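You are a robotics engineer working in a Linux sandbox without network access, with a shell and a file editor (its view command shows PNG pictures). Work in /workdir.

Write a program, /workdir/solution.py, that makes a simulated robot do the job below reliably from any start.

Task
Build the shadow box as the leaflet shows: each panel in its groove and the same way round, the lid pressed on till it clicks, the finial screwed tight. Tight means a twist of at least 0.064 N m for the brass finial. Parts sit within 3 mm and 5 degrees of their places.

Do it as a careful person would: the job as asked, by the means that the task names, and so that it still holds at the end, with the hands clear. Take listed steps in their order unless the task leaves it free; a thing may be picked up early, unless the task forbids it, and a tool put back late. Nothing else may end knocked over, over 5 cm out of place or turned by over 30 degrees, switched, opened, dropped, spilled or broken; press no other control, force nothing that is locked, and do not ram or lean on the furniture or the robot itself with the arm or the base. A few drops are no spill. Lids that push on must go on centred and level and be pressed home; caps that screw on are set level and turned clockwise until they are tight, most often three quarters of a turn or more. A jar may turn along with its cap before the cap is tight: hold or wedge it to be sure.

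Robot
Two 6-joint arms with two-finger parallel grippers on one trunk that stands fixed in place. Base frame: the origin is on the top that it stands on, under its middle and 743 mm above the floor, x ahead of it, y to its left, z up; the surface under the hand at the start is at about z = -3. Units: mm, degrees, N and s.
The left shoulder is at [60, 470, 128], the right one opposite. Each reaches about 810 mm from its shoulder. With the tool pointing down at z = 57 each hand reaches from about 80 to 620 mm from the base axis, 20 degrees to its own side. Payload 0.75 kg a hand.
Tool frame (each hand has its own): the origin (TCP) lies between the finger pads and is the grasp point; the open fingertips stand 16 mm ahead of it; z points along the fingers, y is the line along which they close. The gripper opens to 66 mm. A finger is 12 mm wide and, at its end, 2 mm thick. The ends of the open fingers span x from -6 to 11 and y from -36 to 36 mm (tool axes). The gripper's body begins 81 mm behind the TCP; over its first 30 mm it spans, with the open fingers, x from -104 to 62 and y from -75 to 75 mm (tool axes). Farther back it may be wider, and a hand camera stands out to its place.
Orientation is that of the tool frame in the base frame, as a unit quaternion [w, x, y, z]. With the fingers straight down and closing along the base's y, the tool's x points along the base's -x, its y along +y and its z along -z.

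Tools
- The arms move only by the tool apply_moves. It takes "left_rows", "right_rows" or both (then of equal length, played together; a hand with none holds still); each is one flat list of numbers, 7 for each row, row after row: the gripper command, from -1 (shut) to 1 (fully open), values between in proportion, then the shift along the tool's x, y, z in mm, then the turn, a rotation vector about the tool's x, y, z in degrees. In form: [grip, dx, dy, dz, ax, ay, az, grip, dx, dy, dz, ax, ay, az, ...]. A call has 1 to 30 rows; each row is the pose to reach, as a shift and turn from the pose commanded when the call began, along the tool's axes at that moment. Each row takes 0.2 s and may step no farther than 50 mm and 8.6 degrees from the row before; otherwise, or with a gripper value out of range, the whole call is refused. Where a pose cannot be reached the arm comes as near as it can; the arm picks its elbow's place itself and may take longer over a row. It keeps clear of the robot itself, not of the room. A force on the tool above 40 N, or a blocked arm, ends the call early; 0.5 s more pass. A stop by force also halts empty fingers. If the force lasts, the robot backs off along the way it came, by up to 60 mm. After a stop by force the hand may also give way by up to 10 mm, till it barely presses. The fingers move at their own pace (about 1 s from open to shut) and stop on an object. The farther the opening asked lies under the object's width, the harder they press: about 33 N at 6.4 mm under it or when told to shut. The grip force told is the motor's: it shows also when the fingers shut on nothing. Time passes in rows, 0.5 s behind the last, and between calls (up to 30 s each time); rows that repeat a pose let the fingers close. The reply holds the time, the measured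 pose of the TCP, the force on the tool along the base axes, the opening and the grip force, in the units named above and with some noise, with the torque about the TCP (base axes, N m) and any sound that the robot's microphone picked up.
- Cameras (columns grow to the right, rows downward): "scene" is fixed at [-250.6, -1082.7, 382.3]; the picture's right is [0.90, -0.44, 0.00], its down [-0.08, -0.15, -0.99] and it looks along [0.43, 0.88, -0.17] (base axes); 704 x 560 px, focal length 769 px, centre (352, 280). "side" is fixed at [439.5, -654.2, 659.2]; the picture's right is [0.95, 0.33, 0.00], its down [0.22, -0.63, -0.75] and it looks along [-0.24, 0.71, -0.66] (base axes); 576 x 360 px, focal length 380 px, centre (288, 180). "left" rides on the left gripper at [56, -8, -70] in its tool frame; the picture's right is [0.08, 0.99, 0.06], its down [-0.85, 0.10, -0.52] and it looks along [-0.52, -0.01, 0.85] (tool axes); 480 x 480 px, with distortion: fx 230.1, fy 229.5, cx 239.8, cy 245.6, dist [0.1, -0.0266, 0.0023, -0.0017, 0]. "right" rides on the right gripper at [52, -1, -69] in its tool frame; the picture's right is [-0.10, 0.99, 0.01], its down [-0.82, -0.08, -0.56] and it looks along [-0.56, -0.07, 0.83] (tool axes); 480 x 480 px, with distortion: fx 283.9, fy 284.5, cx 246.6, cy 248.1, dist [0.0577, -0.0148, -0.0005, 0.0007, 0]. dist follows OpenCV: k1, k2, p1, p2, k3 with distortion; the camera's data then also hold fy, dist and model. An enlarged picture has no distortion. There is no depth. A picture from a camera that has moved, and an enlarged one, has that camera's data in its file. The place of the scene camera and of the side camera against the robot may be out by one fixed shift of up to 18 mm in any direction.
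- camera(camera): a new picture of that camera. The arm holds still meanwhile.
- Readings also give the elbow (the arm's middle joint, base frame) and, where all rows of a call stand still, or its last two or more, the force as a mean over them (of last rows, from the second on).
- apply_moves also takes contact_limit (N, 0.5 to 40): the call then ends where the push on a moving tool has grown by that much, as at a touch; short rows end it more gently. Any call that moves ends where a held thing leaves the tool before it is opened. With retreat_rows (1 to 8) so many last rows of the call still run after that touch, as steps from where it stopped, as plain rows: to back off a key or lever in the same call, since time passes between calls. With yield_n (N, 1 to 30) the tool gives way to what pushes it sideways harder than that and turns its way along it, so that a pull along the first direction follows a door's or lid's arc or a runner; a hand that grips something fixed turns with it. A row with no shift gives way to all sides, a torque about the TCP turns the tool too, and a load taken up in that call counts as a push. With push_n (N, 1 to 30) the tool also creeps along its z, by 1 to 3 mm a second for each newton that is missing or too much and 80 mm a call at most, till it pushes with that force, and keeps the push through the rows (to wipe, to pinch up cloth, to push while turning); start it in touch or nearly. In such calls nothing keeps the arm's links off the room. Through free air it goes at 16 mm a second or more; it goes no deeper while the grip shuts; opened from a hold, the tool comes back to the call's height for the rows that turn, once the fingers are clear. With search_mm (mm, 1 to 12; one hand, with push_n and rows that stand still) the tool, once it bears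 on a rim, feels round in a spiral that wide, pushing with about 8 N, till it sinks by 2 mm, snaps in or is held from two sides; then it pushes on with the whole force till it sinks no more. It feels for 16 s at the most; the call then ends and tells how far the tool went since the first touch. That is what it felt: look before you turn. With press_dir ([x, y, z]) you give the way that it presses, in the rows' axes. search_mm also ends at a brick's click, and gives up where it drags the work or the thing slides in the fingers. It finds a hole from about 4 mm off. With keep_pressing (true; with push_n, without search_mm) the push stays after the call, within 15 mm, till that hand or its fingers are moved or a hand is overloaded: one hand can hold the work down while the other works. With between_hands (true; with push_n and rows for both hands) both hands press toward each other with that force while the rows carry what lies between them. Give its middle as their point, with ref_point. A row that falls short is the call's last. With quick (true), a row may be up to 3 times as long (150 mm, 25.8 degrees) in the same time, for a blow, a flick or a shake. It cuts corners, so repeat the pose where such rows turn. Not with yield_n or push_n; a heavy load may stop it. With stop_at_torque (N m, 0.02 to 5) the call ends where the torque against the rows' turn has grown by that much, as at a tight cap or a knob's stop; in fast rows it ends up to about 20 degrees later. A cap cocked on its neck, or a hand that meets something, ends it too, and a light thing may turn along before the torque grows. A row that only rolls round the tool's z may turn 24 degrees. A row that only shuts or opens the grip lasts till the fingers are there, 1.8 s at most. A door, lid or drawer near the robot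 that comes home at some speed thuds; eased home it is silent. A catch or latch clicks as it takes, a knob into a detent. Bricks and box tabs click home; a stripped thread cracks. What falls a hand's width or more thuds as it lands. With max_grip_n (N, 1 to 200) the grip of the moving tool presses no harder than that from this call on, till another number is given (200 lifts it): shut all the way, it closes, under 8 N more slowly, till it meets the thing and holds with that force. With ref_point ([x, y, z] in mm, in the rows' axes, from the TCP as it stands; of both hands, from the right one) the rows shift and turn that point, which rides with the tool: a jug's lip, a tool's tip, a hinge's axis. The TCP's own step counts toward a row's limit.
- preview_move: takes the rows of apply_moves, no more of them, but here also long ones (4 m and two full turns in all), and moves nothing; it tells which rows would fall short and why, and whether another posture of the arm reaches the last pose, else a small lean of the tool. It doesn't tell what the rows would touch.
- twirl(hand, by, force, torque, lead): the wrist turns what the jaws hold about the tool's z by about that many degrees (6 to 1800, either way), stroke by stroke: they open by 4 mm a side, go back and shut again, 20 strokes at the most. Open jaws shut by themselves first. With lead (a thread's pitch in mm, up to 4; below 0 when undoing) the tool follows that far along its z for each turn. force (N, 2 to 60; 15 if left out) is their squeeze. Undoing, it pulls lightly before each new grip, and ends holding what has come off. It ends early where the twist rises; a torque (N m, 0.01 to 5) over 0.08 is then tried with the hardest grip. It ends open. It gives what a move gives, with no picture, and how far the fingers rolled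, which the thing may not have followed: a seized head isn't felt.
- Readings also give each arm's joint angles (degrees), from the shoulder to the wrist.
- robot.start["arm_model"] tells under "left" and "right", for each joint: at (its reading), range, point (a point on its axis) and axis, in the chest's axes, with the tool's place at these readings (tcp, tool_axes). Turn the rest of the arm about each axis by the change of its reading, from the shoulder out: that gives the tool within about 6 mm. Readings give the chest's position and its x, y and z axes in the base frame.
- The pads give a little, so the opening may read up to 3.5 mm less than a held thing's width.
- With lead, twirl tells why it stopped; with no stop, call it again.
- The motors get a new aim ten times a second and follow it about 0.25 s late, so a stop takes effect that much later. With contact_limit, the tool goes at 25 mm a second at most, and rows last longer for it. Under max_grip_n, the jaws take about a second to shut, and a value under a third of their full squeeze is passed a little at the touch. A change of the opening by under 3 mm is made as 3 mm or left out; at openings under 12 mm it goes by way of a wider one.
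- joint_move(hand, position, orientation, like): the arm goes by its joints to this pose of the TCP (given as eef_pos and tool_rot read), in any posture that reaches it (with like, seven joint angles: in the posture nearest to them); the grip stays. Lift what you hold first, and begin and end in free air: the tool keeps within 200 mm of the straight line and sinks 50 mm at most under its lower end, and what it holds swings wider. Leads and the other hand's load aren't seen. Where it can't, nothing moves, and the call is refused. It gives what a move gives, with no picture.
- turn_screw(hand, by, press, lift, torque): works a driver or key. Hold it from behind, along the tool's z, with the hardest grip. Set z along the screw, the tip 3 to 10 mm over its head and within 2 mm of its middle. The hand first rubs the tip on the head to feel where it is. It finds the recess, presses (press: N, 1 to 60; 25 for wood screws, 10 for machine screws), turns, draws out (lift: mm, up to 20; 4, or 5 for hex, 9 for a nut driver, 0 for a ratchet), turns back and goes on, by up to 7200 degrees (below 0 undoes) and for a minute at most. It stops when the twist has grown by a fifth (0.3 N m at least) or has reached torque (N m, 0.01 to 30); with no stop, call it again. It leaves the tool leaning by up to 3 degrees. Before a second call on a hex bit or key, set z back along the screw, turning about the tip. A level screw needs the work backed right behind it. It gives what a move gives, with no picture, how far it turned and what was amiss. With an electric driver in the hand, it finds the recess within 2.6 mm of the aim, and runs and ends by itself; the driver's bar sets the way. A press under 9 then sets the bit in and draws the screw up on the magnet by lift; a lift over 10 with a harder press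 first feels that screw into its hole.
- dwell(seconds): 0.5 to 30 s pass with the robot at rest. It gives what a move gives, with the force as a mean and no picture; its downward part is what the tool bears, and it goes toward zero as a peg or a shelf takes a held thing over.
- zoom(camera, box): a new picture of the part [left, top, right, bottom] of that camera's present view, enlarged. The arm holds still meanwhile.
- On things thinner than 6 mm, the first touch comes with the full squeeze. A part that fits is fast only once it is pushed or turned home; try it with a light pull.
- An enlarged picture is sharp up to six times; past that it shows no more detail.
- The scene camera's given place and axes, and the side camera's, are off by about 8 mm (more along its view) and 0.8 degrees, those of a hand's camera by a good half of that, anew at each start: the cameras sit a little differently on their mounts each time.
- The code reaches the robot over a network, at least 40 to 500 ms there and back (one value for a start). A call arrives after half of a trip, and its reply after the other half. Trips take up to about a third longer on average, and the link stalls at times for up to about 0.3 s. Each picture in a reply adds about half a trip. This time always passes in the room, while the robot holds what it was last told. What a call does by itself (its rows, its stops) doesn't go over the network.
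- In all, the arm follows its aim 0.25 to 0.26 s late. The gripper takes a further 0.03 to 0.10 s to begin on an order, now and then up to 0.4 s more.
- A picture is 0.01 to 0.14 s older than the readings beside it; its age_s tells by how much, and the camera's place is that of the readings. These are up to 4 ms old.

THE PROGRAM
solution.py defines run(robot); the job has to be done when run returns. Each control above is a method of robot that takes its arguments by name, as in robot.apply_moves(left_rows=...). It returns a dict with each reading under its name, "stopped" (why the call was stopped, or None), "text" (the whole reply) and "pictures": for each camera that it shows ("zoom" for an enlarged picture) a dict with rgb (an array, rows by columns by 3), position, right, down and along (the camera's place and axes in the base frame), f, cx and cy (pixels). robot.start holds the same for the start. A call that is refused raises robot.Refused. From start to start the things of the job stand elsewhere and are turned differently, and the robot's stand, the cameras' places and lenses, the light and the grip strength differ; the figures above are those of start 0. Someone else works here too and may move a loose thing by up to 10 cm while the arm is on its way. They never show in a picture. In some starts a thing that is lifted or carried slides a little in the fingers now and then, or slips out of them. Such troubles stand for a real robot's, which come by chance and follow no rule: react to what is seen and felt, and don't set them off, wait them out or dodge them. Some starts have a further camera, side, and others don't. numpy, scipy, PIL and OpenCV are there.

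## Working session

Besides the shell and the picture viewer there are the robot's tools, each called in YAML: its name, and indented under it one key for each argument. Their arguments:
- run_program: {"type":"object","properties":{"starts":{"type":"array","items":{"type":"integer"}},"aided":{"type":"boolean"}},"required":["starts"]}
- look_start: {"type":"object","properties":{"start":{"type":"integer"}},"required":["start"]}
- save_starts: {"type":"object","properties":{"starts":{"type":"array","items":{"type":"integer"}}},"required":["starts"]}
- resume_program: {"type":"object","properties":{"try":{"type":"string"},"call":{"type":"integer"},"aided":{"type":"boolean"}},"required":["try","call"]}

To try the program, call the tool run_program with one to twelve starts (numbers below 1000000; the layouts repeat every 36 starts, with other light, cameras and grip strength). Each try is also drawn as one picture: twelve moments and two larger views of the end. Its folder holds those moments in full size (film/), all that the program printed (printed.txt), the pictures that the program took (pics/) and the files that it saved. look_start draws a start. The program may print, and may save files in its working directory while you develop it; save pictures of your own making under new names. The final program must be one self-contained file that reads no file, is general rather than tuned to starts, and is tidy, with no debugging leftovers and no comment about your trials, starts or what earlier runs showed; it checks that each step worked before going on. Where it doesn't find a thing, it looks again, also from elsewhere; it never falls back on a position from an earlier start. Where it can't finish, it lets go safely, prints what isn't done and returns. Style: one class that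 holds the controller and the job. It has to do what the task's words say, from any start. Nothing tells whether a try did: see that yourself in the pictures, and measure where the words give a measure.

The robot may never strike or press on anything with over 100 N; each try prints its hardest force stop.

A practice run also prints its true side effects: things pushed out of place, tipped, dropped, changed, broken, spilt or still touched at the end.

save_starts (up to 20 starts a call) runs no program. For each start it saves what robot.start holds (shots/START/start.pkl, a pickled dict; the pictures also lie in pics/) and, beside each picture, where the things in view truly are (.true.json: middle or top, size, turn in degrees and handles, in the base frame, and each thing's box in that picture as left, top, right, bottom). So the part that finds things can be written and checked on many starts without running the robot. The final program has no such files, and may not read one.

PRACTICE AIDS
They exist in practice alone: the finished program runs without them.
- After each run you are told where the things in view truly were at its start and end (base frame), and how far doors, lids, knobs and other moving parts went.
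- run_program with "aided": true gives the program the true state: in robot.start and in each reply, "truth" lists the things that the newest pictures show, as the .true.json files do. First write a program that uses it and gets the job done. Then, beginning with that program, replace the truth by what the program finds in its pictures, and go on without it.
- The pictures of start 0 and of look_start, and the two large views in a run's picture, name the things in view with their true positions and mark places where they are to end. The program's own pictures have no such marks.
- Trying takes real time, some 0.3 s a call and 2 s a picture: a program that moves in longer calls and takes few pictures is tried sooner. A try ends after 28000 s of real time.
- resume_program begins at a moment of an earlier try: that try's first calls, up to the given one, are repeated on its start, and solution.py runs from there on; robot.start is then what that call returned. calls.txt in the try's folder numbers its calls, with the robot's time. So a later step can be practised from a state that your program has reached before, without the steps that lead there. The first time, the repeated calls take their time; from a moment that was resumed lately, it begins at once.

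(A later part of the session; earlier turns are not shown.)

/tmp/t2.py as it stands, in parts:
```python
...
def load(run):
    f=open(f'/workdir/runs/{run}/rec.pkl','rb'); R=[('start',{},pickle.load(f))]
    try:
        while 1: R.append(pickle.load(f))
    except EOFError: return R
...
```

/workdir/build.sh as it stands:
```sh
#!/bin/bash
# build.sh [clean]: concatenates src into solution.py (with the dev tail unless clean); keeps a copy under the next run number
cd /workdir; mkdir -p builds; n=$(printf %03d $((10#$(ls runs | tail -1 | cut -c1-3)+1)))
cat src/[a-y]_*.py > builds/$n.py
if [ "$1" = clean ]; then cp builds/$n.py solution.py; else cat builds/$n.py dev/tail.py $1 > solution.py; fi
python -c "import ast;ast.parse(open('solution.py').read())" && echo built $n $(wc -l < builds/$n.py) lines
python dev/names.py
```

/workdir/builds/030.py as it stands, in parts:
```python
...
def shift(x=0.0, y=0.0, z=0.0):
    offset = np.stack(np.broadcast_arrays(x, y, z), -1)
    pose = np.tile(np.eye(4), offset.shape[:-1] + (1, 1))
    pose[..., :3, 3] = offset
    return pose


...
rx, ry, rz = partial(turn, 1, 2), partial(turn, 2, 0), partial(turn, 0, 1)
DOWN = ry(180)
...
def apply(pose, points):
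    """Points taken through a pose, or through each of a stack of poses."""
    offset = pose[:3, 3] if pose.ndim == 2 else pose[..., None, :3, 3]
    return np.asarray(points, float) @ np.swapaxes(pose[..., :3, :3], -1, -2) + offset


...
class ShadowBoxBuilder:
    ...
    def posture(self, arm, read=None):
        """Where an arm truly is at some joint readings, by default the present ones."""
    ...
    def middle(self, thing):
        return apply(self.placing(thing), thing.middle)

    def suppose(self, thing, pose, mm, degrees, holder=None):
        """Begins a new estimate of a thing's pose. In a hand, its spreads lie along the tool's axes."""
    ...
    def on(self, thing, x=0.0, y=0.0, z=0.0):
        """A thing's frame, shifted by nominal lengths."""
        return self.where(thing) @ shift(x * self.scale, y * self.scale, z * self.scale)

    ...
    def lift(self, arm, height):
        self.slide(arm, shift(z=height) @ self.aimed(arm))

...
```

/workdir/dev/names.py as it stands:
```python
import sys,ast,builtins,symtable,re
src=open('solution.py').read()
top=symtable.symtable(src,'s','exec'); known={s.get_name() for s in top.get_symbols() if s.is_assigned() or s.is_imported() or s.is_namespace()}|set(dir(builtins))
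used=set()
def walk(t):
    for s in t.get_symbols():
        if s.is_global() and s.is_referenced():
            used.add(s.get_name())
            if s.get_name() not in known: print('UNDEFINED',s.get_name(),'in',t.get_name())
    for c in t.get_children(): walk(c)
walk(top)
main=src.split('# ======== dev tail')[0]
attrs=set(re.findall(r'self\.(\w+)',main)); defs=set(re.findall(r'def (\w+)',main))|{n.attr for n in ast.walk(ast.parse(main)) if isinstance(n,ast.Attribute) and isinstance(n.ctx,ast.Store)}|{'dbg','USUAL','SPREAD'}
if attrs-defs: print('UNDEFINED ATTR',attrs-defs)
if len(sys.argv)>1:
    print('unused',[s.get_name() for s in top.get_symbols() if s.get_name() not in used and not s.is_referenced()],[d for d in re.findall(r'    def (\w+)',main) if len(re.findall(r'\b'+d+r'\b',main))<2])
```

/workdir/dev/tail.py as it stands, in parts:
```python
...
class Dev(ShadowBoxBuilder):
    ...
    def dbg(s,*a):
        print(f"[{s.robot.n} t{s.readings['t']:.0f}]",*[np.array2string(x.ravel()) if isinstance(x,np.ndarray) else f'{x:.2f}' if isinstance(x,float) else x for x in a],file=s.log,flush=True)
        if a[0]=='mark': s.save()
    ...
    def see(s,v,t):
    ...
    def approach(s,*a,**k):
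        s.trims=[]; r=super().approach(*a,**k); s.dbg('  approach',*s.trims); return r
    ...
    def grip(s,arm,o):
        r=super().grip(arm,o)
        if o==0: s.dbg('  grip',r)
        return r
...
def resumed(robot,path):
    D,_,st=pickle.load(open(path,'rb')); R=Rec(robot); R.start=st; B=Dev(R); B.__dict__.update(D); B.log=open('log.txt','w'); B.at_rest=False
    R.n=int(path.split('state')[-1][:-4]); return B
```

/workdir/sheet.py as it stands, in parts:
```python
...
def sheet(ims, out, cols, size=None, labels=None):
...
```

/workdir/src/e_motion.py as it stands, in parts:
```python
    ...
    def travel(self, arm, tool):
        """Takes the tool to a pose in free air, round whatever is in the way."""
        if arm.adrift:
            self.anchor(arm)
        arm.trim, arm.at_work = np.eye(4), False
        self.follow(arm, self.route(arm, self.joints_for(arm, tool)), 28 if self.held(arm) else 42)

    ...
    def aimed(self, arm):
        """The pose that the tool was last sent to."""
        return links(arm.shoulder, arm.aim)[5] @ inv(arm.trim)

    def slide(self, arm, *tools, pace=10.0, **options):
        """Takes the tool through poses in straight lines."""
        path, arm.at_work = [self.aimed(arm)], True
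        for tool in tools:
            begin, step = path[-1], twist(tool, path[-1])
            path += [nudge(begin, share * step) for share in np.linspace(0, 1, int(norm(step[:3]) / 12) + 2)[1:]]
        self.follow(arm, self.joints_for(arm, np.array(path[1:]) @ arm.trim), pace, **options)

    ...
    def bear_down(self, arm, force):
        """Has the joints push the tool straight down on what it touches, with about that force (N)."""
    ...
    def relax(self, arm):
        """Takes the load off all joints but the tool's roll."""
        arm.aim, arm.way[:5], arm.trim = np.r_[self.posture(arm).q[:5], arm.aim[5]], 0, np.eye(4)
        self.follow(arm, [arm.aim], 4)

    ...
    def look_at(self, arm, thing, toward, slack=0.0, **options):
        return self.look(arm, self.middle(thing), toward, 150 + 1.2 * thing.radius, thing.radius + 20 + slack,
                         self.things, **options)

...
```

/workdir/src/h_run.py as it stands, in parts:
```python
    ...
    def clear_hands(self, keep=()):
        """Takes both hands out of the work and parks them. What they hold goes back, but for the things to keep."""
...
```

```bash
cd /workdir; ls runs | tail -40; ls runs/030_start122 | head -50; cat dev/x.py; cat dev/off.py; cat dev/rec.py; cat dev/replay.py
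```

```text
011_start24
012_start111
012_start24
013_start111
013_start24
014_start111
014_start24
015_start111
015_start24
016_start111
016_start24
017_start111
017_start24
018_start111
019_start111
019_start24
020_start111
020_start24
021_start109
021_start111
022_start109
023_start109
024_start109
025_start109
026_start109
027_start109
028_start109
029_start109
030_start120
030_start121
030_start122
030_start123
030_start124
030_start125
030_start126
030_start127
030_start128
030_start129
030_start130
030_start131
calls.txt
col.pkl
film
film.png
log.txt
o009_leaflet_x.jpg
o015_left_x.jpg
o018_lid_x.jpg
o023_left_x.jpg
o026_left_x.jpg
o029_lid_x.jpg
o032_left_x.jpg
o032_lid_x.jpg
o285_forest_x.jpg
o289_forest_x.jpg
o306_forest_x.jpg
o310_forest_x.jpg
o326_forest_x.jpg
o330_forest_x.jpg
o347_forest_x.jpg
o351_forest_x.jpg
o368_forest_x.jpg
o372_forest_x.jpg
pics
printed.txt
r147_sky.jpg
r151_sky.jpg
r156_sky.jpg
r184_hills.jpg
r188_hills.jpg
r198_hills.jpg
r229_village.jpg
r234_village.jpg
r240_village.jpg
rec.pkl
solution.py
state105.pkl
state129.pkl
state167.pkl
state209.pkl
state250.pkl
state263.pkl
state289.pkl
state310.pkl
state330.pkl
state351.pkl

def run(robot):
    t=robot.start['t']
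    B=resumed(robot,'/workdir/runs/021_start109/state364.pkl' if abs(t-T109)<2 else '/workdir/runs/021_start111/state368.pkl'); s=B
    try:
        s.fit_lid(); s.fit_finial(); s.screw_finial()
        for a in s.arms: s.park(a)
    except RuntimeError as e: print(e)
T109=835.1
import sys,glob,pickle,time; sys.path[:0]=['/workdir/dev','/workdir']
src=''.join(open(f).read() for f in sorted(glob.glob('/workdir/src/[a-y]_*.py'))); open('/workdir/v/sol.py','w').write(src)
exec(compile(src,'/workdir/v/sol.py','exec'))
from truth import truth; from sheet import sheet
np.set_printoptions(suppress=True,precision=2,linewidth=200)
def tscale(s):
    t=truth(s); return np.sum([t[n]['size'] for n in('grooved case','gabled lid','slotted board')])/(176+92+114.55+165.2+80.2+53+190+210+16)
def tpose(t): return shift(*t['centre'][:2],t['foot_top_z'][0])@rz(t['yaw'])
def load7(s):
    L=pickle.load(open(f'/workdir/runs/007_start{s}/log.pkl','rb')); B=ShadowBoxBuilder(Record(start=L[0]['r'])); V=[]
    for e in L:
        if 'zoom' in e['r'].get('pictures',{}):
            B.readings=e['last']; p=e['r']['pictures']['zoom']; v=B.make_view(B.arms[e['h']=='right'],p); v.tag=e['tag']; v.rgb=p['rgb']; V.append(v)
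    for a in B.arms: a.tone=commonest_colour(np.vstack([v.features[:180:4,::4].reshape(-1,3) for v in V if v.tag=='survey' and v.arm is a]))
    for v in V: B.balance(v)
    return B,V
def draw(B,v,things,poses=None,z=1):
    v.pose=B.posture(v.arm,v.read).camera
    im=cv2.resize(v.rgb[:,:,::-1],None,fx=z,fy=z,interpolation=cv2.INTER_CUBIC).copy()
    for i,t in enumerate(things):
        P=B.placing(t,poses[i] if poses else B.expectation(v.arm,v.read,t.spot)[0])
        c=visible_edges(v,t.solids,P,B.screens(v,t),5); u=project(v,apply(P,c.points))[0]
        for p,bd in zip((u+.5)*z-.5,c.border): cv2.circle(im,tuple((p*8).astype(int).tolist()),7,(255,0,255) if bd else (255,0,0),-1,cv2.LINE_AA,3)
    return im
def loadcal(s):
    B,V=load7(s); B.unknowns,B.covariance,B.spots,B.sightings,B.arms,B.case.spot=pickle.load(open(f'/workdir/v/cal{s}.pkl','rb'))
    for v in V: v.arm=B.arms[v.arm.name=='right']
    return B,V,[v for v in V if v.tag=='survey'],truth(s)
def loadcal(s):
    B,V=load7(s); D=pickle.load(open(f'/workdir/v/cal{s}.pkl','rb'))
    for k in 'unknowns covariance spots sightings arms'.split(): setattr(B,k,D[k])
    for a,b in zip(B.things,D['things']): a.spot=b.spot
    for v in V: v.arm=B.arms[v.arm.name=='right']
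    return B,V,[v for v in V if v.tag=='survey'],truth(s)
def observe(B,v,th,pose=None):
    e,v.pose,J=B.expectation(v.arm,v.read,th.spot)
    return Record(v=Record(**v.__dict__),pose=e if pose is None else pose,exp=e,cov=J@B.uncertainty(th.spot)@J.T+np.diag([.05]*3+[2e-6]*3),others=B.screens(v,th),size=B.size(th))
def fit_dims(fn,par,free,obs,sigs,pr=.05):
    for sig in sigs:
        H=np.eye(len(free))*pr; g=np.zeros(len(free)); keep=[]; hits=[]
        S=fn(Record(**par)); dS=[fn(Record(**{**par,f:par[f]+.01})) for f in free]
        E=np.vstack([p.edges for p in S]); idx=[[np.abs(p.edges[:,:,None]-p.corners).sum(-1).argmin(-1)] for p in S]
        dE=[(np.vstack([p.corners[i[0]] for p,i in zip(D,idx)])-E)*100 for D in dS]
        for o in obs:
            v=o.v; P=o.pose*[o.size,o.size,o.size,1]; c=visible_edges(v,S,P,o.others,3)
            if len(c.points)<12: continue
            run=E[:,1]-E[:,0]; tt=np.clip(((c.points[:,None]-E[:,0])*run).sum(-1)/(run**2).sum(-1),0,1); k=norm(E[:,0]+tt[...,None]*run-c.points[:,None],axis=-1).argmin(1); tt=tt[np.arange(len(k)),k][:,None]
            u,n,z=lay_out(v,P,c.points,c.tangents); off,m=match_edges(v,c,u,n,sig)
            gain=np.c_[n*v.f,(n*(v.centre-u)).sum(1)]/z[:,None]@v.pose[:3,:3].T
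            Jp=np.c_[gain,np.cross(c.points@P[:3,:3].T,gain)]; Jd=np.array([(gain*((d[k,0]*(1-tt)+d[k,1]*tt)@P[:3,:3].T)).sum(1) for d in dE]).T
            w=m/(1+(off/(sig*1.2))**2)**2*.5; A=inv(Jp.T@(Jp*w[:,None])+inv(o.cov)); b=Jp.T@(w*off)+inv(o.cov)@twist(o.exp,o.pose); C=Jd.T@(Jp*w[:,None])
            H+=Jd.T@(Jd*w[:,None])-C@A@C.T; g+=Jd.T@(w*off)-C@A@b; keep.append((o,A,b,C)); hits.append((np.minimum(m/.25,1)*(abs(off)<1.2)).mean())
        d=np.linalg.solve(H,g)
        for f,x in zip(free,d): par[f]+=x
        for o,A,b,C in keep: o.pose=nudge(o.pose,A@(b-C.T@d))
    print(', '.join(f'{k}={x:.2f}' for k,x in par.items()),'share',np.percentile(hits,[0,10,50,100])); return par
def loadstate(f='/workdir/v/state.pkl'):
    D,a,st=pickle.load(open(f,'rb')); B=ShadowBoxBuilder(Record(start=st)); B.__dict__.update(D); return B,a
"joint command vs reading for each move of a recorded run"
import sys,glob,pickle; sys.path[:0]=['/workdir/dev','/workdir']
exec(open('/workdir/src/a_geometry.py').read())
np.set_printoptions(suppress=True,precision=2,linewidth=220)
def load(run):
    f=open(glob.glob(f'/workdir/runs/{run}')[0]+'/rec.pkl','rb'); st=pickle.load(f); R=[]
    try:
        while 1: R.append(pickle.load(f))
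    except EOFError: return st,[r for r in R if not isinstance(r[2],str)]
def pose(p,q):
    T=shift(*p); T[:3,:3]=Rotation.from_quat(np.roll(q,-1)).as_matrix(); return T
def rd(o,a): return pose(o[a+'_eef_pos'],o[a+'_tool_rot'])
SH={a:np.array([60.3,470*s,128.1]) for a,s in SIDES.items()}
def moves(run):
    st,R=load(run); C={a:rd(st,a) for a in SIDES}; out=[]; last=st
    for n,(nm,k,o) in enumerate(R,1):
        for a in SIDES:
            if nm=='joint_move' and k['hand']==a: C[a]=pose(k['position'],k['orientation'])
            if a+'_rows' in k:
                r=np.reshape(k[a+'_rows'],(-1,7)); S=shift(*r[:,1:4].T); S[:,:3,:3]=Rotation.from_rotvec(r[:,4:],degrees=True).as_matrix()
                P=C[a]@S; q=solve_joints(SH[a],rd(o,a))
                out.append(Record(n=n,a=a,c0=solve_joints(SH[a],C[a]),path=solve_joints(SH[a],P),q0=solve_joints(SH[a],rd(last,a)),q=q,tau=weight_torques(links(SH[a],q)),o=o,k=k,T=rd(o,a),C=P[-1])); C[a]=P[-1]
        if nm!='zoom': last=o
    return out
if __name__=='__main__':
    for m in moves(sys.argv[1]):
        if int(sys.argv[2])<=m.n<=int(sys.argv[3]): print(m.n,m.a[0],len(m.path),'dc',m.path[-1]-m.c0,'c-q',m.path[-1]-m.q,'F',np.array(m.o[m.a+'_wrist_force']))
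"usage: replay.py RUN [stopcall]; redraws overlays in v/r; uses src now (or run's own code with OWN=1)"
import sys,glob,os,pickle,shutil; sys.path[:0]=['/workdir/dev','/workdir']
def replay(run,stop=10**9,own=False,draw=True):
    d=glob.glob(f'/workdir/runs/{run}')[0]
    src=open(f'/workdir/builds/{os.path.basename(d)[:3]}.py').read() if own else ''.join(open(f).read() for f in sorted(glob.glob('/workdir/src/[a-y]_*.py')))
    src+=open('/workdir/dev/tail.py').read(); G={'__name__':'sol'}; open('/workdir/v/solr.py','w').write(src); exec(compile(src,'/workdir/v/solr.py','exec'),G)
    class Stop(BaseException): pass
    class Play:
        class Refused(Exception): pass
        def __init__(s):
            f=open(d+'/rec.pkl','rb'); s.start=s.last=s.read=pickle.load(f); s.n=0; s.R=[]
            try:
                while 1: s.R.append(pickle.load(f))
            except EOFError: s.R=[r for r in s.R if not isinstance(r[2],str)]
        def __getattr__(s,name):
            def f(**kw):
                while 1:
                    if s.n>=min(stop,len(s.R)): raise Stop
                    nm,k,o=s.R[s.n]
                    if nm!=name and (nm=='zoom' or nm=='dwell' and name!='zoom'): return s.read
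                    s.n+=1
                    if nm!='zoom': s.read=o
                    if nm==name: break
                o=dict(o); o['pictures']={k:{**p,'rgb':G['cv2'].imdecode(p['rgb'],1)} for k,p in o['pictures'].items()}
                s.last=o; return o
            return f
    shutil.rmtree('/workdir/v/r',ignore_errors=True); os.makedirs('/workdir/v/r')
    B=G['Dev'](Play()); B.out='/workdir/v/r'; B.log=open('/workdir/v/r/log.txt','w'); B.truth={}; B.draw_all=draw
    return B,G,Stop
def go(B,Stop):
    try: B.run()
    except (Stop,RuntimeError) as e: pass
if __name__=='__main__':
    B,G,Stop=replay(sys.argv[1],int(sys.argv[2]) if len(sys.argv)>2 else 10**9,bool(os.environ.get('OWN'))); go(B,Stop)
```

```bash
cd /workdir && grep -l "left the tool" runs/*/log.txt | while read f; do echo "$f"; grep -B3 -m3 "TEXT.*left the tool" $f | cut -c1-220 | grep -v approach; done 2>/dev/null | head -120
```

```text
runs/017_start24/log.txt
[106 t271]   see 106 l case 0.83 394 [-0.1  0.   0.   0.  -0.  -0.1] misfit 0.50
[112 t283]   grip 3.30
[115 t293]   TEXT ['stopped in row 6 (left hand): the held thing left the tool; the commanded pose is now the measured one']
runs/020_start24/log.txt
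[112 t289]   see 112 r case 0.86 294 [-0.2  0.4  0.   0.  -0.   0.1] misfit 3.13
[118 t302]   grip 3.30
[120 t307]   TEXT ['stopped in row 11 (right hand): the held thing left the tool; the commanded pose is now the measured one']
runs/026_start109/log.txt
[562 t1194] press [ 3.8 -1.6  3.8 -0.8  1.4] [ 1.8 -3.6 10.6] -0.03 16.00 -159.89 -78.00 [203.0, 5.0, 155.0] -175.00
[565 t1198] turn 5 [-2.7  0.6  4.4  0.2  0.4] [-1.3  2.  11.3] 0.03 15.60 -80.41 -156.00 [204.0, 1.0, 156.0] -175.00
[568 t1203] turn 5 [ 2.7  2.9  4.8 -0.7 -0.5] [-0.5  5.1  8. ] 0.02 15.30 -0.50 132.00 [205.0, -7.0, 157.0] -175.00
[569 t1205]   TEXT ['stopped in row 4 (left hand): the held thing left the tool; the commanded pose is now the measured one']
runs/028_start109/log.txt
[685 t1390] turn [-0.6 -0.8 -0.3] 0.03 15.00 -100.36 -100.92 [197.7  11.4 159.6] 93.00 [203.0, 14.0, 155.0] 153.00 0.02
[688 t1394] turn [-1.  -0.8  5.7] 0.16 15.00 -98.36 -98.90 [197.3  11.5 159.4] 92.00 [203.0, 14.0, 154.0] 153.00 0.14
[691 t1397] turn [-1.7  1.7  0. ] 0.16 14.60 -93.36 -94.01 [196.6  11.9 159.4] 92.00 [203.0, 14.0, 154.0] 153.00 0.15
[692 t1399]   TEXT ['stopped in row 4 (left hand): the held thing left the tool; the commanded pose is now the measured one']
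runs/030_start121/log.txt
[414 t1051]   TEXT ['head pan, tilt: [9.0, 63.4]']
[414 t1051]   grip 10.80
[415 t1054]   TEXT ['head pan, tilt: [9.0, 63.4]']
[416 t1057]   TEXT ['head pan, tilt: [9.0, 63.4]', 'heard: thud', 'stopped in row 7 (right hand): the held thing left the tool; the commanded pose is now the measured one']
runs/030_start122/log.txt
[256 t622]   see 256 r forest panel 1.00 160 [-1.3  0.9  0.1  0.  -0.3  0. ] misfit 0.06
[262 t635]   grip 2.00
[263 t638]   TEXT ['stopped in row 8 (right hand): the held thing left the tool; the commanded pose is now the measured one']
runs/030_start124/log.txt
[134 t291]   see 134 l sky panel 0.98 206 [ 0.6  0.3  0.2  0.   0.1 -0.1] misfit 0.55
[140 t301]   grip 1.60
[143 t310]   TEXT ['heard: thud', 'stopped in row 10 (left hand): the held thing left the tool; the commanded pose is now the measured one']
runs/030_start127/log.txt
[435 t885]   see 435 l finial 0.79 136 [ 0.6 -0.7  0.4 -0.  -0.   0. ] misfit 0.13
[441 t895]   grip 17.90
[443 t899]   TEXT ['stopped in row 8 (left hand): the held thing left the tool; the commanded pose is now the measured one']
runs/030_start131/log.txt
[128 t297]   see 128 l sky panel 1.00 100 [-0.3 -0.1  0.1 -0.   0.  -0.2] misfit 0.02
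[134 t309]   grip 1.80
[135 t311]   TEXT ['stopped in row 7 (left hand): the held thing left the tool; the commanded pose is now the measured one']
--
[366 t789]   see 366 r clear pane 0.80 241 [-0.7 -1.   0.5 -0.1  1.1  0.1] misfit 1.47
[372 t800]   grip 2.10
[373 t802]   TEXT ['stopped in row 9 (right hand): the held thing left the tool; the commanded pose is now the measured one']
```

```bash
cd /workdir && ls runs/030_start131/pics | tail -22; ls runs/030_start131/film; grep -n "373" runs/030_start131/calls.txt | head; cat sheet.py; cat dev/truth.py; cat dev/ed.py; tail -5 runs/030_start131/printed.txt
```

```text
508_zoom.json
508_zoom.png
511_zoom.json
511_zoom.png
516_zoom.json
516_zoom.png
520_zoom.json
520_zoom.png
525_zoom.json
525_zoom.png
529_zoom.json
529_zoom.png
533_zoom.json
533_zoom.png
536_zoom.json
536_zoom.png
543_zoom.json
543_zoom.png
546_zoom.json
546_zoom.png
551_zoom.json
551_zoom.png
00_0s.png
01_35s.png
02_78s.png
03_101s.png
04_149s.png
05_252s.png
06_347s.png
07_493s.png
08_684s.png
09_804s.png
10_940s.png
11_1068s.png
373:373 802.3 s apply_moves
import cv2, numpy as np, sys
def sheet(ims, out, cols, size=None, labels=None):
    o=[]
    for i,im in enumerate(ims):
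        lab=None
        if isinstance(im,str): lab=im.split('/')[-1][:-4]; im=cv2.imread(im)
        if labels: lab=str(labels[i])
        if size:
            s=min(size[0]/im.shape[1],size[1]/im.shape[0])
            im=cv2.resize(im,None,fx=s,fy=s,interpolation=cv2.INTER_AREA if s<1 else cv2.INTER_CUBIC)[:size[1],:size[0]]
            c=np.zeros((size[1],size[0],3),np.uint8); c[:im.shape[0],:im.shape[1]]=im; im=c
        im=im.copy()
        if lab: cv2.putText(im,lab,(3,14),0,.5,(0,0,0),3);cv2.putText(im,lab,(3,14),0,.5,(0,255,255),1)
        o.append(im)
    while len(o)%cols: o.append(o[0]*0)
    cv2.imwrite(out,np.vstack([np.hstack(o[i:i+cols]) for i in range(0,len(o),cols)]))
if __name__=='__main__':
    sheet(sys.argv[4:],sys.argv[1],int(sys.argv[2]),(int(sys.argv[3]),)*2)
import json,glob,numpy as np
def truth(s):
    t={}
    for f in glob.glob(f'/workdir/shots/{s%36}/pics/*.true.json'):
        for th in json.load(open(f))['things']: t[th['name']]=th
    return t
if __name__=='__main__':
    N=['grooved case','sky panel','gabled lid','brass finial','slotted board']
    A=np.array([np.hstack([truth(s)[n]['size'] for n in N]) for s in range(36)])
    big=A.mean(0)>40; s=A[:,big].sum(1); s/=s.mean(); s*=(A[:,0]/s).mean()/175
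    print(s.round(3)); print((A/s[:,None]).mean(0).round(2)); print((A/s[:,None]).std(0).round(2))
    for b in('slotted board','panel board'):
      out=[]
      for i in range(36):
        t=truth(i); B=t[b]; a=np.radians(B['yaw']); R=np.array([[np.cos(a),np.sin(a)],[-np.sin(a),np.cos(a)]]); o=[]
        for n,p in t.items():
            if n.endswith('panel') or n.endswith('pane'):
                d=R@(np.array(p['centre'][:2])-B['centre'][:2])/s[i]
                if abs(d).max()<100: o.append((round(d[1],1),round(d[0],1),(p['centre'][2]-B['foot_top_z'][0])/s[i],p['tilt']))
        out.append(sorted(o))
      out=np.array([o for o in out if len(o)==3]); print(b,len(out),out.mean(0).round(1).tolist(),out.std(0).round(1).tolist())
import glob,re
def rep(a,b,n=1):
    hit=[f for f in glob.glob('/workdir/src/*.py') if a in open(f).read()]
    assert len(hit)>=1,('missing',a[:80])
    c=sum(open(f).read().count(a) for f in hit); assert n==0 or c==n,('count',c,a[:80])
    for f in hit: s=open(f).read(); open(f,'w').write(s.replace(a,b))
def fn(name,new):
    "replace a def (top level or method) by new text"
    for f in sorted(glob.glob('/workdir/src/[a-y]*.py')):
        s=open(f).read(); m=re.search(r'^( {0,4})def '+name+r'\(.*\n(?:(?:\1 .*)?\n)*',s,re.M)
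        if m:
            old=m.group(0); tail=old[len(old.rstrip('\n')):]
            open(f,'w').write(s.replace(old,new.strip('\n')+tail if new else '')); return
    raise Exception('missing '+name)
fit the clear pane: the clear pane is not in any slot
fit the clear pane: the clear pane is no longer where it was
fit the clear pane: the clear pane is no longer where it was
fit the clear pane: the clear pane is no longer where it was
Not done: fit the clear pane, press the lid on, check the lid, set the finial on, screw the finial tight, check the finial
```

View /workdir/start0/pics/000_side.png

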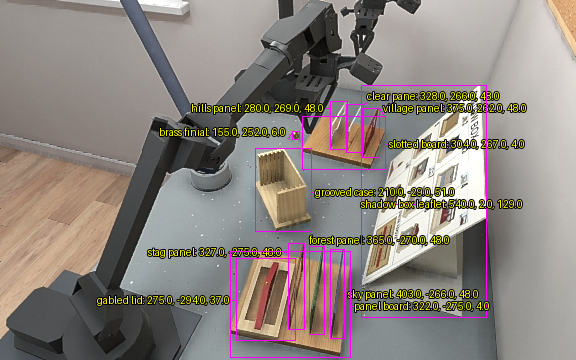

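```bash
cd /workdir && ls runs/030_start131/pics/*.png | awk -F/ '{print $NF}' | awk -F_ '$1>373 && $1<420' | tr '\n' ' '; ls runs/030_start124/pics/*.png | awk -F/ '{print $NF}' | awk -F_ '$1>143 && $1<175' | tr '\n' ' '; sed -n '/^\[373/,/^\[400/p' runs/030_start131/log.txt | cut -c1-120 | head -30
```

```text
385_zoom.png 390_zoom.png 396_zoom.png 407_zoom.png 414_zoom.png 157_zoom.png 164_zoom.png [373 t802]   TEXT ['stopped in row 9 (right hand): the held thing left the tool; the commanded pose is now the measured 
[373 t802] FAIL pick stopped in row 9 (right hand): the held thing left the tool; the commanded pose is now the measured
[373 t802] FAIL fit_panel stopped in row 9 (right hand): the held thing left the tool; the commanded pose is now the mea
[373 t802] > recover clear pane cpu 77 scale 0.9534
[373 t802] > clear_hands cpu 77 scale 0.9534
[383 t818]   see 383 r case 0.97 501 [-0.3 -0.   0.   0.   0.   0.1] misfit 1.50
[383 t818] > find_panels cpu 77 scale 0.9533
[390 t829] > find left board cpu 77 scale 0.9533
[390 t829]   see 390 l left board 0.85 330 [ 0.1  0.  -0.1 -0.  -0.  -0. ] misfit 3.84
[390 t829]   see 387 l left board 1.00 231 [ 0.2  0.1 -0.1  0.   0.  -0. ] misfit 17.33
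[398 t847] > find right board cpu 79 scale 0.9532
[398 t847]   see 395 r right board 0.87 231 [-0.3 -0.1 -0.1 -0.   0.  -0. ] misfit 8.86
[398 t847]   see 398 r right board 1.00 122 [-0.  -0.1 -0.1 -0.   0.   0. ] misfit 4.23
[398 t847]   see 395 r clear pane 0.53 182 [ 0.3  0.1 -0.3  0.  -1.   0. ] misfit 2.38
[398 t847]   MISS 398 r clear pane 0.12 188 [0. 0. 0. 0. 0. 0.]
[400 t857] > fit_panel clear pane cpu 83 scale 0.9532
```

```bash
cd /workdir && cat > dev/pic.py <<'E'
"pic.py out cols size RUN:call ..."
import sys; from rec import *; from sheet import sheet
ims=[];L={}
for a in sys.argv[4:]:
    r,cs=a.split(':')
    if r not in L: L[r]=load(r)[1]
    for c in cs.split(','):
        o=L[r][int(c)-1][2]; ims.append((r[-3:]+':'+c,cv2.imdecode(o['pictures']['zoom']['rgb'],1)[:,:,::-1]))
sheet([i for _,i in ims],sys.argv[1],int(sys.argv[2]),(int(sys.argv[3]),)*2,[l for l,_ in ims])
E
sed -n '/^\[143/,/^\[175/p' runs/030_start124/log.txt | cut -c1-80 | head -12; ./py dev/pic.py v/a.png 3 480 030_start131:395,398 030_start122:285
```

```text
[143 t310]   TEXT ['heard: thud', 'stopped in row 10 (left hand): the held thing
[143 t310] FAIL fit_panel stopped in row 10 (left hand): the held thing left the
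[143 t310] > recover sky panel cpu 49 scale 0.9757
[143 t310] > clear_hands cpu 49 scale 0.9757
[153 t325]   MISS 153 l case 0.63 332 [0. 0. 0. 0. 0. 0.]
[153 t325] > find case cpu 49 scale 0.9757
[161 t339]   see 158 l case 0.86 264 [-0.1  0.1 -0.  -0.  -0.   0. ] misfit 0.28
[161 t339]   see 161 l case 0.78 270 [ 0.3  0.1 -0.  -0.   0.  -0. ] misfit 0.31
[161 t339] > find_panels cpu 53 scale 0.9757
[167 t352] > find left board cpu 53 scale 0.9757
[167 t352]   see 167 l left board 1.00 209 [ 0.3  0.2 -0.1  0.  -0.  -0. ] misfi
[167 t352]   see 164 l left board 0.98 189 [-0.2 -0.  -0.1 -0.   0.   0. ] misfi
```

View /workdir/v/a.png

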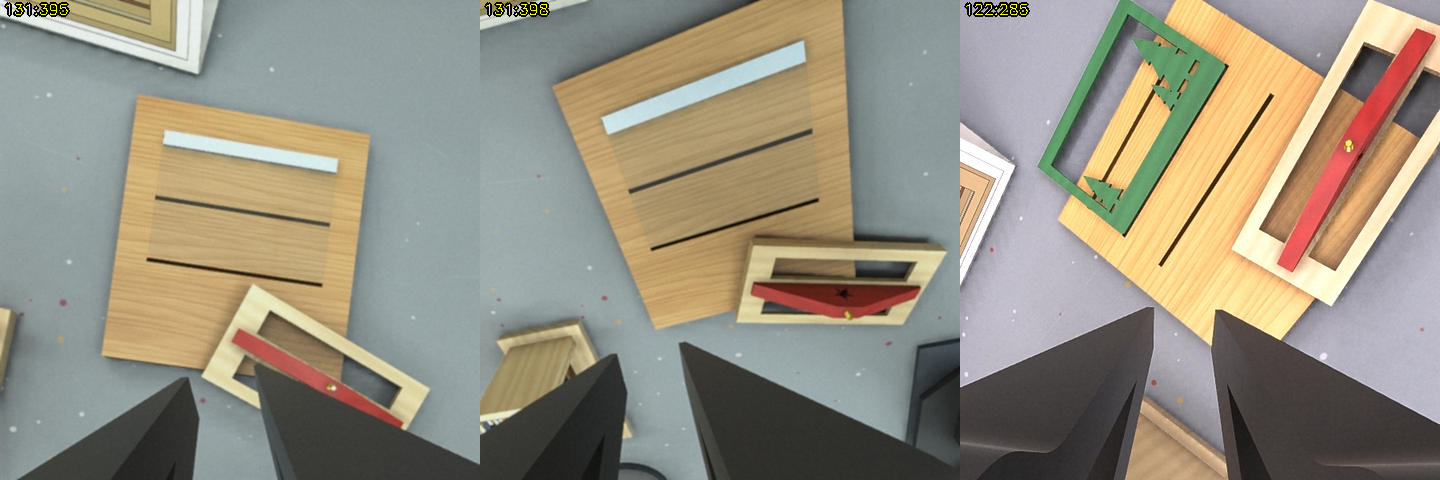

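```bash
cd /workdir && cat > v/t.py <<'E'
from rec import *
for r,c,nm in ('030_start131',398,'clear pane'),('030_start122',285,'forest panel'),('030_start124',158,'sky panel'):
    st,R=load(r)
    for t in R[c-1][2]['truth']:
        if t['name']==nm or 'board' in t['name']: print(t)
E
./py v/t.py; python - <<'E'
import json,glob
d=json.load(open(glob.glob('/workdir/shots/0/pics/*scene*.true.json')[0])); print([k for k in d]); print([t['name'] for t in d['things']])
E
ls shots/0/pics; python sheet.py v/a.png 4 400 shots/{1,2,3,4,13,17,22,30}/pics/*scene.png
```

```text
{'name': 'clear pane', 'centre': [390.0, -202.0, 10.0], 'size': [133.0, 3.0, 95.0], 'yaw': -87.0, 'tilt': 90, 'foot_top_z': [9.0, 12.0]}
{'name': 'slotted board', 'centre': [363.0, -203.0, 1.0], 'size': [181.0, 200.0, 15.0], 'yaw': -87.0, 'tilt': 0, 'foot_top_z': [-7.0, 9.0]}
{'name': 'panel board', 'centre': [359.0, 281.0, 1.0], 'size': [181.0, 200.0, 15.0], 'yaw': -98.0, 'tilt': 0, 'foot_top_z': [-7.0, 9.0]}
{'name': 'forest panel', 'centre': [361.0, -237.0, 15.0], 'size': [144.0, 3.0, 103.0], 'yaw': 86.0, 'tilt': 90, 'foot_top_z': [14.0, 17.0]}
{'name': 'panel board', 'centre': [264.0, -229.0, 5.0], 'size': [196.0, 216.0, 16.0], 'yaw': -94.0, 'tilt': 0, 'foot_top_z': [-3.0, 14.0]}
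{'name': 'slotted board', 'centre': [344.0, 272.0, 5.0], 'size': [196.0, 216.0, 16.0], 'yaw': -90.0, 'tilt': 0, 'foot_top_z': [-3.0, 14.0]}
{'name': 'sky panel', 'centre': [185.0, 83.0, 48.0], 'size': [136.0, 3.0, 98.0], 'yaw': 21.0, 'tilt': 13, 'foot_top_z': [0.0, 95.0]}
{'name': 'panel board', 'centre': [273.0, -212.0, 8.0], 'size': [185.0, 205.0, 16.0], 'yaw': -87.0, 'tilt': 0, 'foot_top_z': [0.0, 15.0]}
{'name': 'slotted board', 'centre': [246.0, 318.0, 8.0], 'size': [185.0, 205.0, 16.0], 'yaw': -81.0, 'tilt': 0, 'foot_top_z': [0.0, 15.0]}
['time_s', 'things']
['grooved case', 'sky panel', 'hills panel', 'village panel', 'forest panel', 'stag panel', 'clear pane', 'gabled lid', 'brass finial', 'slotted board', 'shadow box leaflet', 'panel board']
000_left.json
000_left.png
000_left.true.json
000_right.json
000_right.png
000_right.true.json
000_scene.json
000_scene.png
000_scene.true.json
000_side.json
000_side.png
000_side.true.json
```

View /workdir/v/a.png

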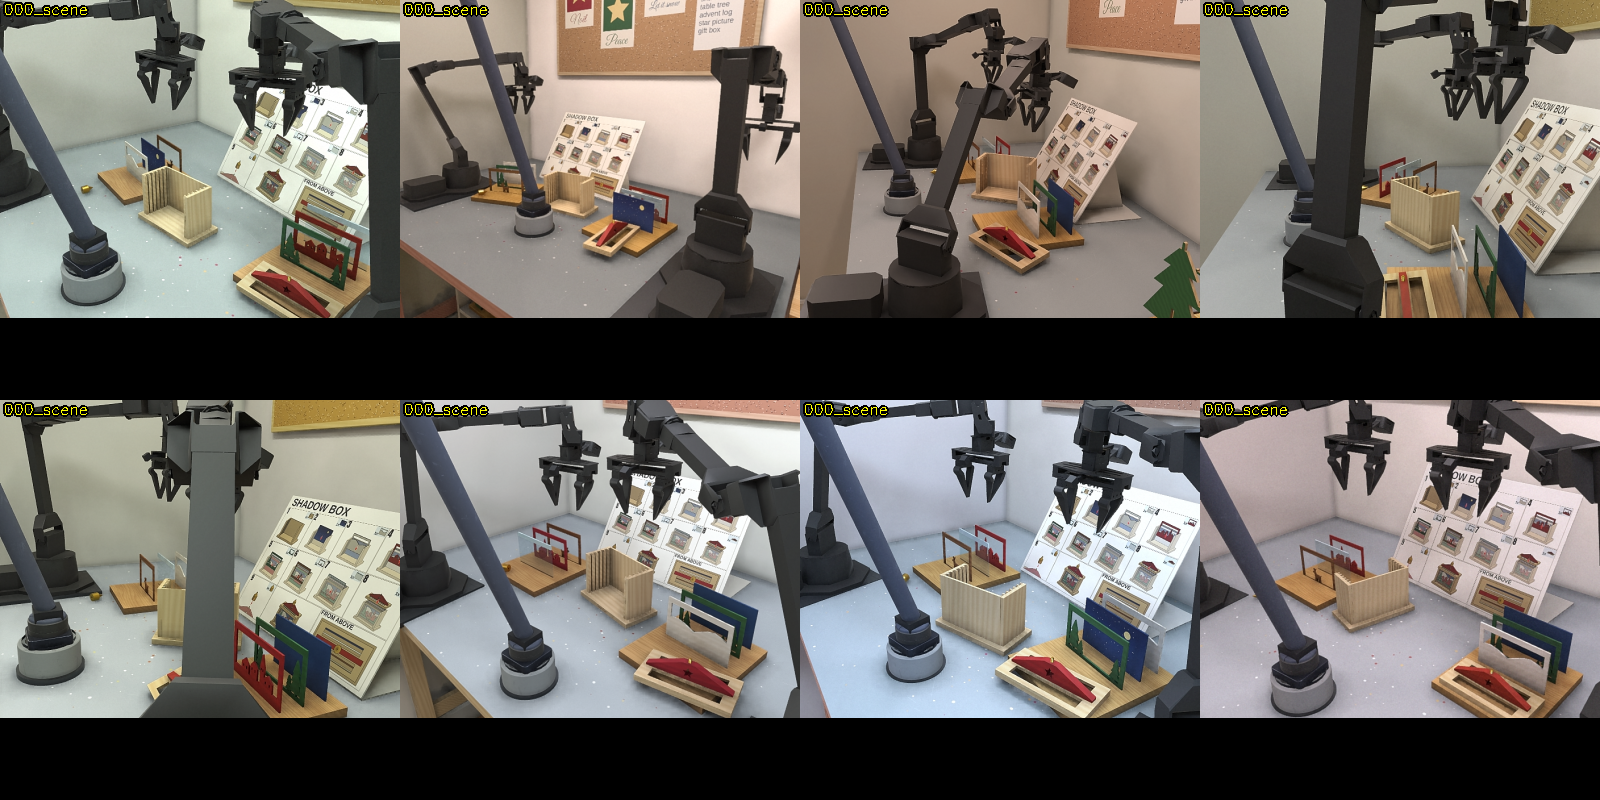

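```bash
cd /workdir && ls runs/030_start131/state*; cat >> dev/tail.py <<'E'
def tr(s,*names):
    r=s.robot.camera(camera='scene')
    for t in r.get('truth') or []:
        if any(n in t['name'] for n in names): print('   TRUE',t['name'],t['centre'],t['yaw'],t['tilt'],t['foot_top_z'])
def st(s,arm,tag):
    print(tag,s.robot.n,'tip',apply(s.posture(arm).tool,(4.4,0,15)),'F',s.readings[arm.name+'_wrist_force'],'open',s.readings[arm.name+'_opening'])
E
cat > dev/x.py <<'E'

def run(robot):
    s=resumed(robot,'/workdir/runs/030_start131/state373.pkl')
    try:
        s.clear_hands(); arm=s.arms[1]; p=s.panels[5]; b=s.boards[1]
        top=s.on(b,z=16)[2,3]
        s.suppose(p,shift(390,-202,top+1.5)@rz(-87)@rx(-90)@shift(z=50*s.scale),(5,5,.5),(.5,.5,3))
        for x in .3,-.3: print(s.see(s.look_at(arm,p,(x,-.2,1),10),p),s.middle(p))
        tr(s,'pane','slotted')
        s.grip(arm,56)
        c=s.middle(p); print('table',s.table,'top',top)
        tool=shift(c[0],c[1],top+3)@rz(0)@DOWN@shift(-4.4,0,-15)
        s.travel(arm,shift(z=50)@tool); s.approach(arm,shift(z=[25,12,5])@tool,15); st(s,arm,'over')
        s.slide(arm,tool,pace=3); st(s,arm,'on'); s.bear_down(arm,7); st(s,arm,'pressed')
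        for i in range(2):
            s.slide(arm,shift(y=-27)@s.aimed(arm),pace=5); st(s,arm,'dragged'); tr(s,'pane','slotted')
        s.relax(arm); s.lift(arm,50); tr(s,'pane','slotted'); s.dbg('mark')
    except RuntimeError as e: print(e)
E
./build.sh dev/x.py
```

```text
runs/030_start131/state102.pkl
runs/030_start131/state124.pkl
runs/030_start131/state135.pkl
runs/030_start131/state161.pkl
runs/030_start131/state199.pkl
runs/030_start131/state239.pkl
runs/030_start131/state278.pkl
runs/030_start131/state319.pkl
runs/030_start131/state359.pkl
runs/030_start131/state373.pkl
runs/030_start131/state400.pkl
runs/030_start131/state404.pkl
runs/030_start131/state424.pkl
runs/030_start131/state446.pkl
runs/030_start131/state449.pkl
runs/030_start131/state469.pkl
runs/030_start131/state472.pkl
runs/030_start131/state494.pkl
built 031 1646 lines
```

resume_program:
  try: "030_start131"
  call: 373
  aided: true

```text
start 131: the program ran to its end; ended at 847 s after 29 calls; force stops 0; side effects: none; picture: runs/031_start131/film.png
truly, at the start (base frame, mm): grooved case middle [366.0, 54.0, 48.0], turned 82.0 degrees; sky panel middle [445.0, 268.0, 45.0], turned 82.0 degrees; hills panel middle [437.0, -199.0, 45.0], turned 93.0 degrees; village panel middle [370.0, 278.0, 45.0], turned 82.0 degrees; forest panel middle [390.0, -202.0, 45.0], turned 93.0 degrees; stag panel middle [407.0, 273.0, 45.0], turned 82.0 degrees; clear pane middle [342.0, -204.0, 45.0], turned -88.0 degrees; gabled lid middle [268.0, -280.0, 30.0], turned 71.0 degrees; brass finial middle [245.0, 315.0, 3.0], turned -179.0 degrees; slotted board middle [366.0, -203.0, 1.0], turned -87.0 degrees; panel board middle [365.0, 279.0, 1.0], turned -98.0 degrees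; shadow box leaflet middle [603.0, 54.0, 126.0], turned -94.0 degrees
truly, at the end (base frame, mm): grooved case middle [198.0, -1.0, 48.0], turned -1.0 degrees; sky panel middle [198.0, 25.0, 54.0], turned -1.0 degrees; hills panel middle [198.0, 15.0, 54.0], turned -1.0 degrees; village panel middle [198.0, 5.0, 54.0], turned -1.0 degrees; forest panel middle [197.0, -6.0, 54.0], turned -1.0 degrees; stag panel middle [198.0, -17.0, 54.0], turned -1.0 degrees; clear pane middle [389.0, -251.0, 10.0], turned -87.0 degrees; gabled lid middle [265.0, -281.0, 30.0], turned 71.0 degrees; brass finial middle [245.0, 315.0, 3.0], turned -179.0 degrees; slotted board middle [363.0, -204.0, 1.0], turned -87.0 degrees; panel board middle [359.0, 281.0, 1.0], turned -98.0 degrees; shadow box leaflet middle [603.0, 54.0, 126.0], turned -94.0 degrees
True [ 393.  -199.8   10.6]
True [ 392.7 -199.8   10. ]
   TRUE sky panel [198.0, 25.0, 54.0] -1.0 0 [6.0, 102.0]
   TRUE hills panel [198.0, 15.0, 54.0] -1.0 0 [6.0, 102.0]
   TRUE village panel [198.0, 5.0, 54.0] -1.0 0 [6.0, 102.0]
   TRUE forest panel [197.0, -6.0, 54.0] -1.0 0 [6.0, 102.0]
   TRUE stag panel [198.0, -17.0, 54.0] -1.0 0 [6.0, 102.0]
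   TRUE clear pane [390.0, -202.0, 10.0] -87.0 90 [9.0, 12.0]
   TRUE slotted board [363.0, -203.0, 1.0] -87.0 0 [-7.0, 9.0]
   TRUE panel board [359.0, 281.0, 1.0] -98.0 0 [-7.0, 9.0]
table -5.881485038672234 top 9.208820176468528
over 392 tip [ 392.7 -200.    17.4] F [0.6, 0.3, -0.3] open 56.1
on 393 tip [ 393.3 -199.3   13. ] F [0.3, -0.1, 0.8] open 56.1
pressed 395 tip [ 392.4 -200.2   10.9] F [0.7, 0.4, 8.1] open 56.1
dragged 396 tip [ 390.3 -220.7   10.8] F [1.9, 3.9, 6.0] open 55.4
   TRUE sky panel [198.0, 25.0, 54.0] -1.0 0 [6.0, 102.0]
   TRUE hills panel [198.0, 15.0, 54.0] -1.0 0 [6.0, 102.0]
   TRUE village panel [198.0, 5.0, 54.0] -1.0 0 [6.0, 102.0]
   TRUE forest panel [197.0, -6.0, 54.0] -1.0 0 [6.0, 102.0]
   TRUE stag panel [198.0, -17.0, 54.0] -1.0 0 [6.0, 102.0]
   TRUE clear pane [388.0, -223.0, 10.0] -87.0 90 [9.0, 12.0]
   TRUE slotted board [363.0, -203.0, 1.0] -87.0 0 [-7.0, 9.0]
   TRUE panel board [359.0, 281.0, 1.0] -98.0 0 [-7.0, 9.0]
dragged 398 tip [ 391.5 -249.4   10.9] F [1.6, 4.4, 5.4] open 55.7
   TRUE sky panel [198.0, 25.0, 54.0] -1.0 0 [6.0, 102.0]
   TRUE hills panel [198.0, 15.0, 54.0] -1.0 0 [6.0, 102.0]
   TRUE village panel [198.0, 5.0, 54.0] -1.0 0 [6.0, 102.0]
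   TRUE forest panel [197.0, -6.0, 54.0] -1.0 0 [6.0, 102.0]
   TRUE stag panel [198.0, -17.0, 54.0] -1.0 0 [6.0, 102.0]
   TRUE clear pane [389.0, -251.0, 10.0] -87.0 90 [9.0, 12.0]
   TRUE slotted board [363.0, -204.0, 1.0] -87.0 0 [-7.0, 9.0]
   TRUE panel board [359.0, 281.0, 1.0] -98.0 0 [-7.0, 9.0]
   TRUE sky panel [198.0, 25.0, 54.0] -1.0 0 [6.0, 102.0]
   TRUE hills panel [198.0, 15.0, 54.0] -1.0 0 [6.0, 102.0]
   TRUE village panel [198.0, 5.0, 54.0] -1.0 0 [6.0, 102.0]
   TRUE forest panel [197.0, -6.0, 54.0] -1.0 0 [6.0, 102.0]
   TRUE stag panel [198.0, -17.0, 54.0] -1.0 0 [6.0, 102.0]
   TRUE clear pane [389.0, -251.0, 10.0] -87.0 90 [9.0, 12.0]
   TRUE slotted board [363.0, -204.0, 1.0] -87.0 0 [-7.0, 9.0]
   TRUE panel board [359.0, 281.0, 1.0] -98.0 0 [-7.0, 9.0]
```

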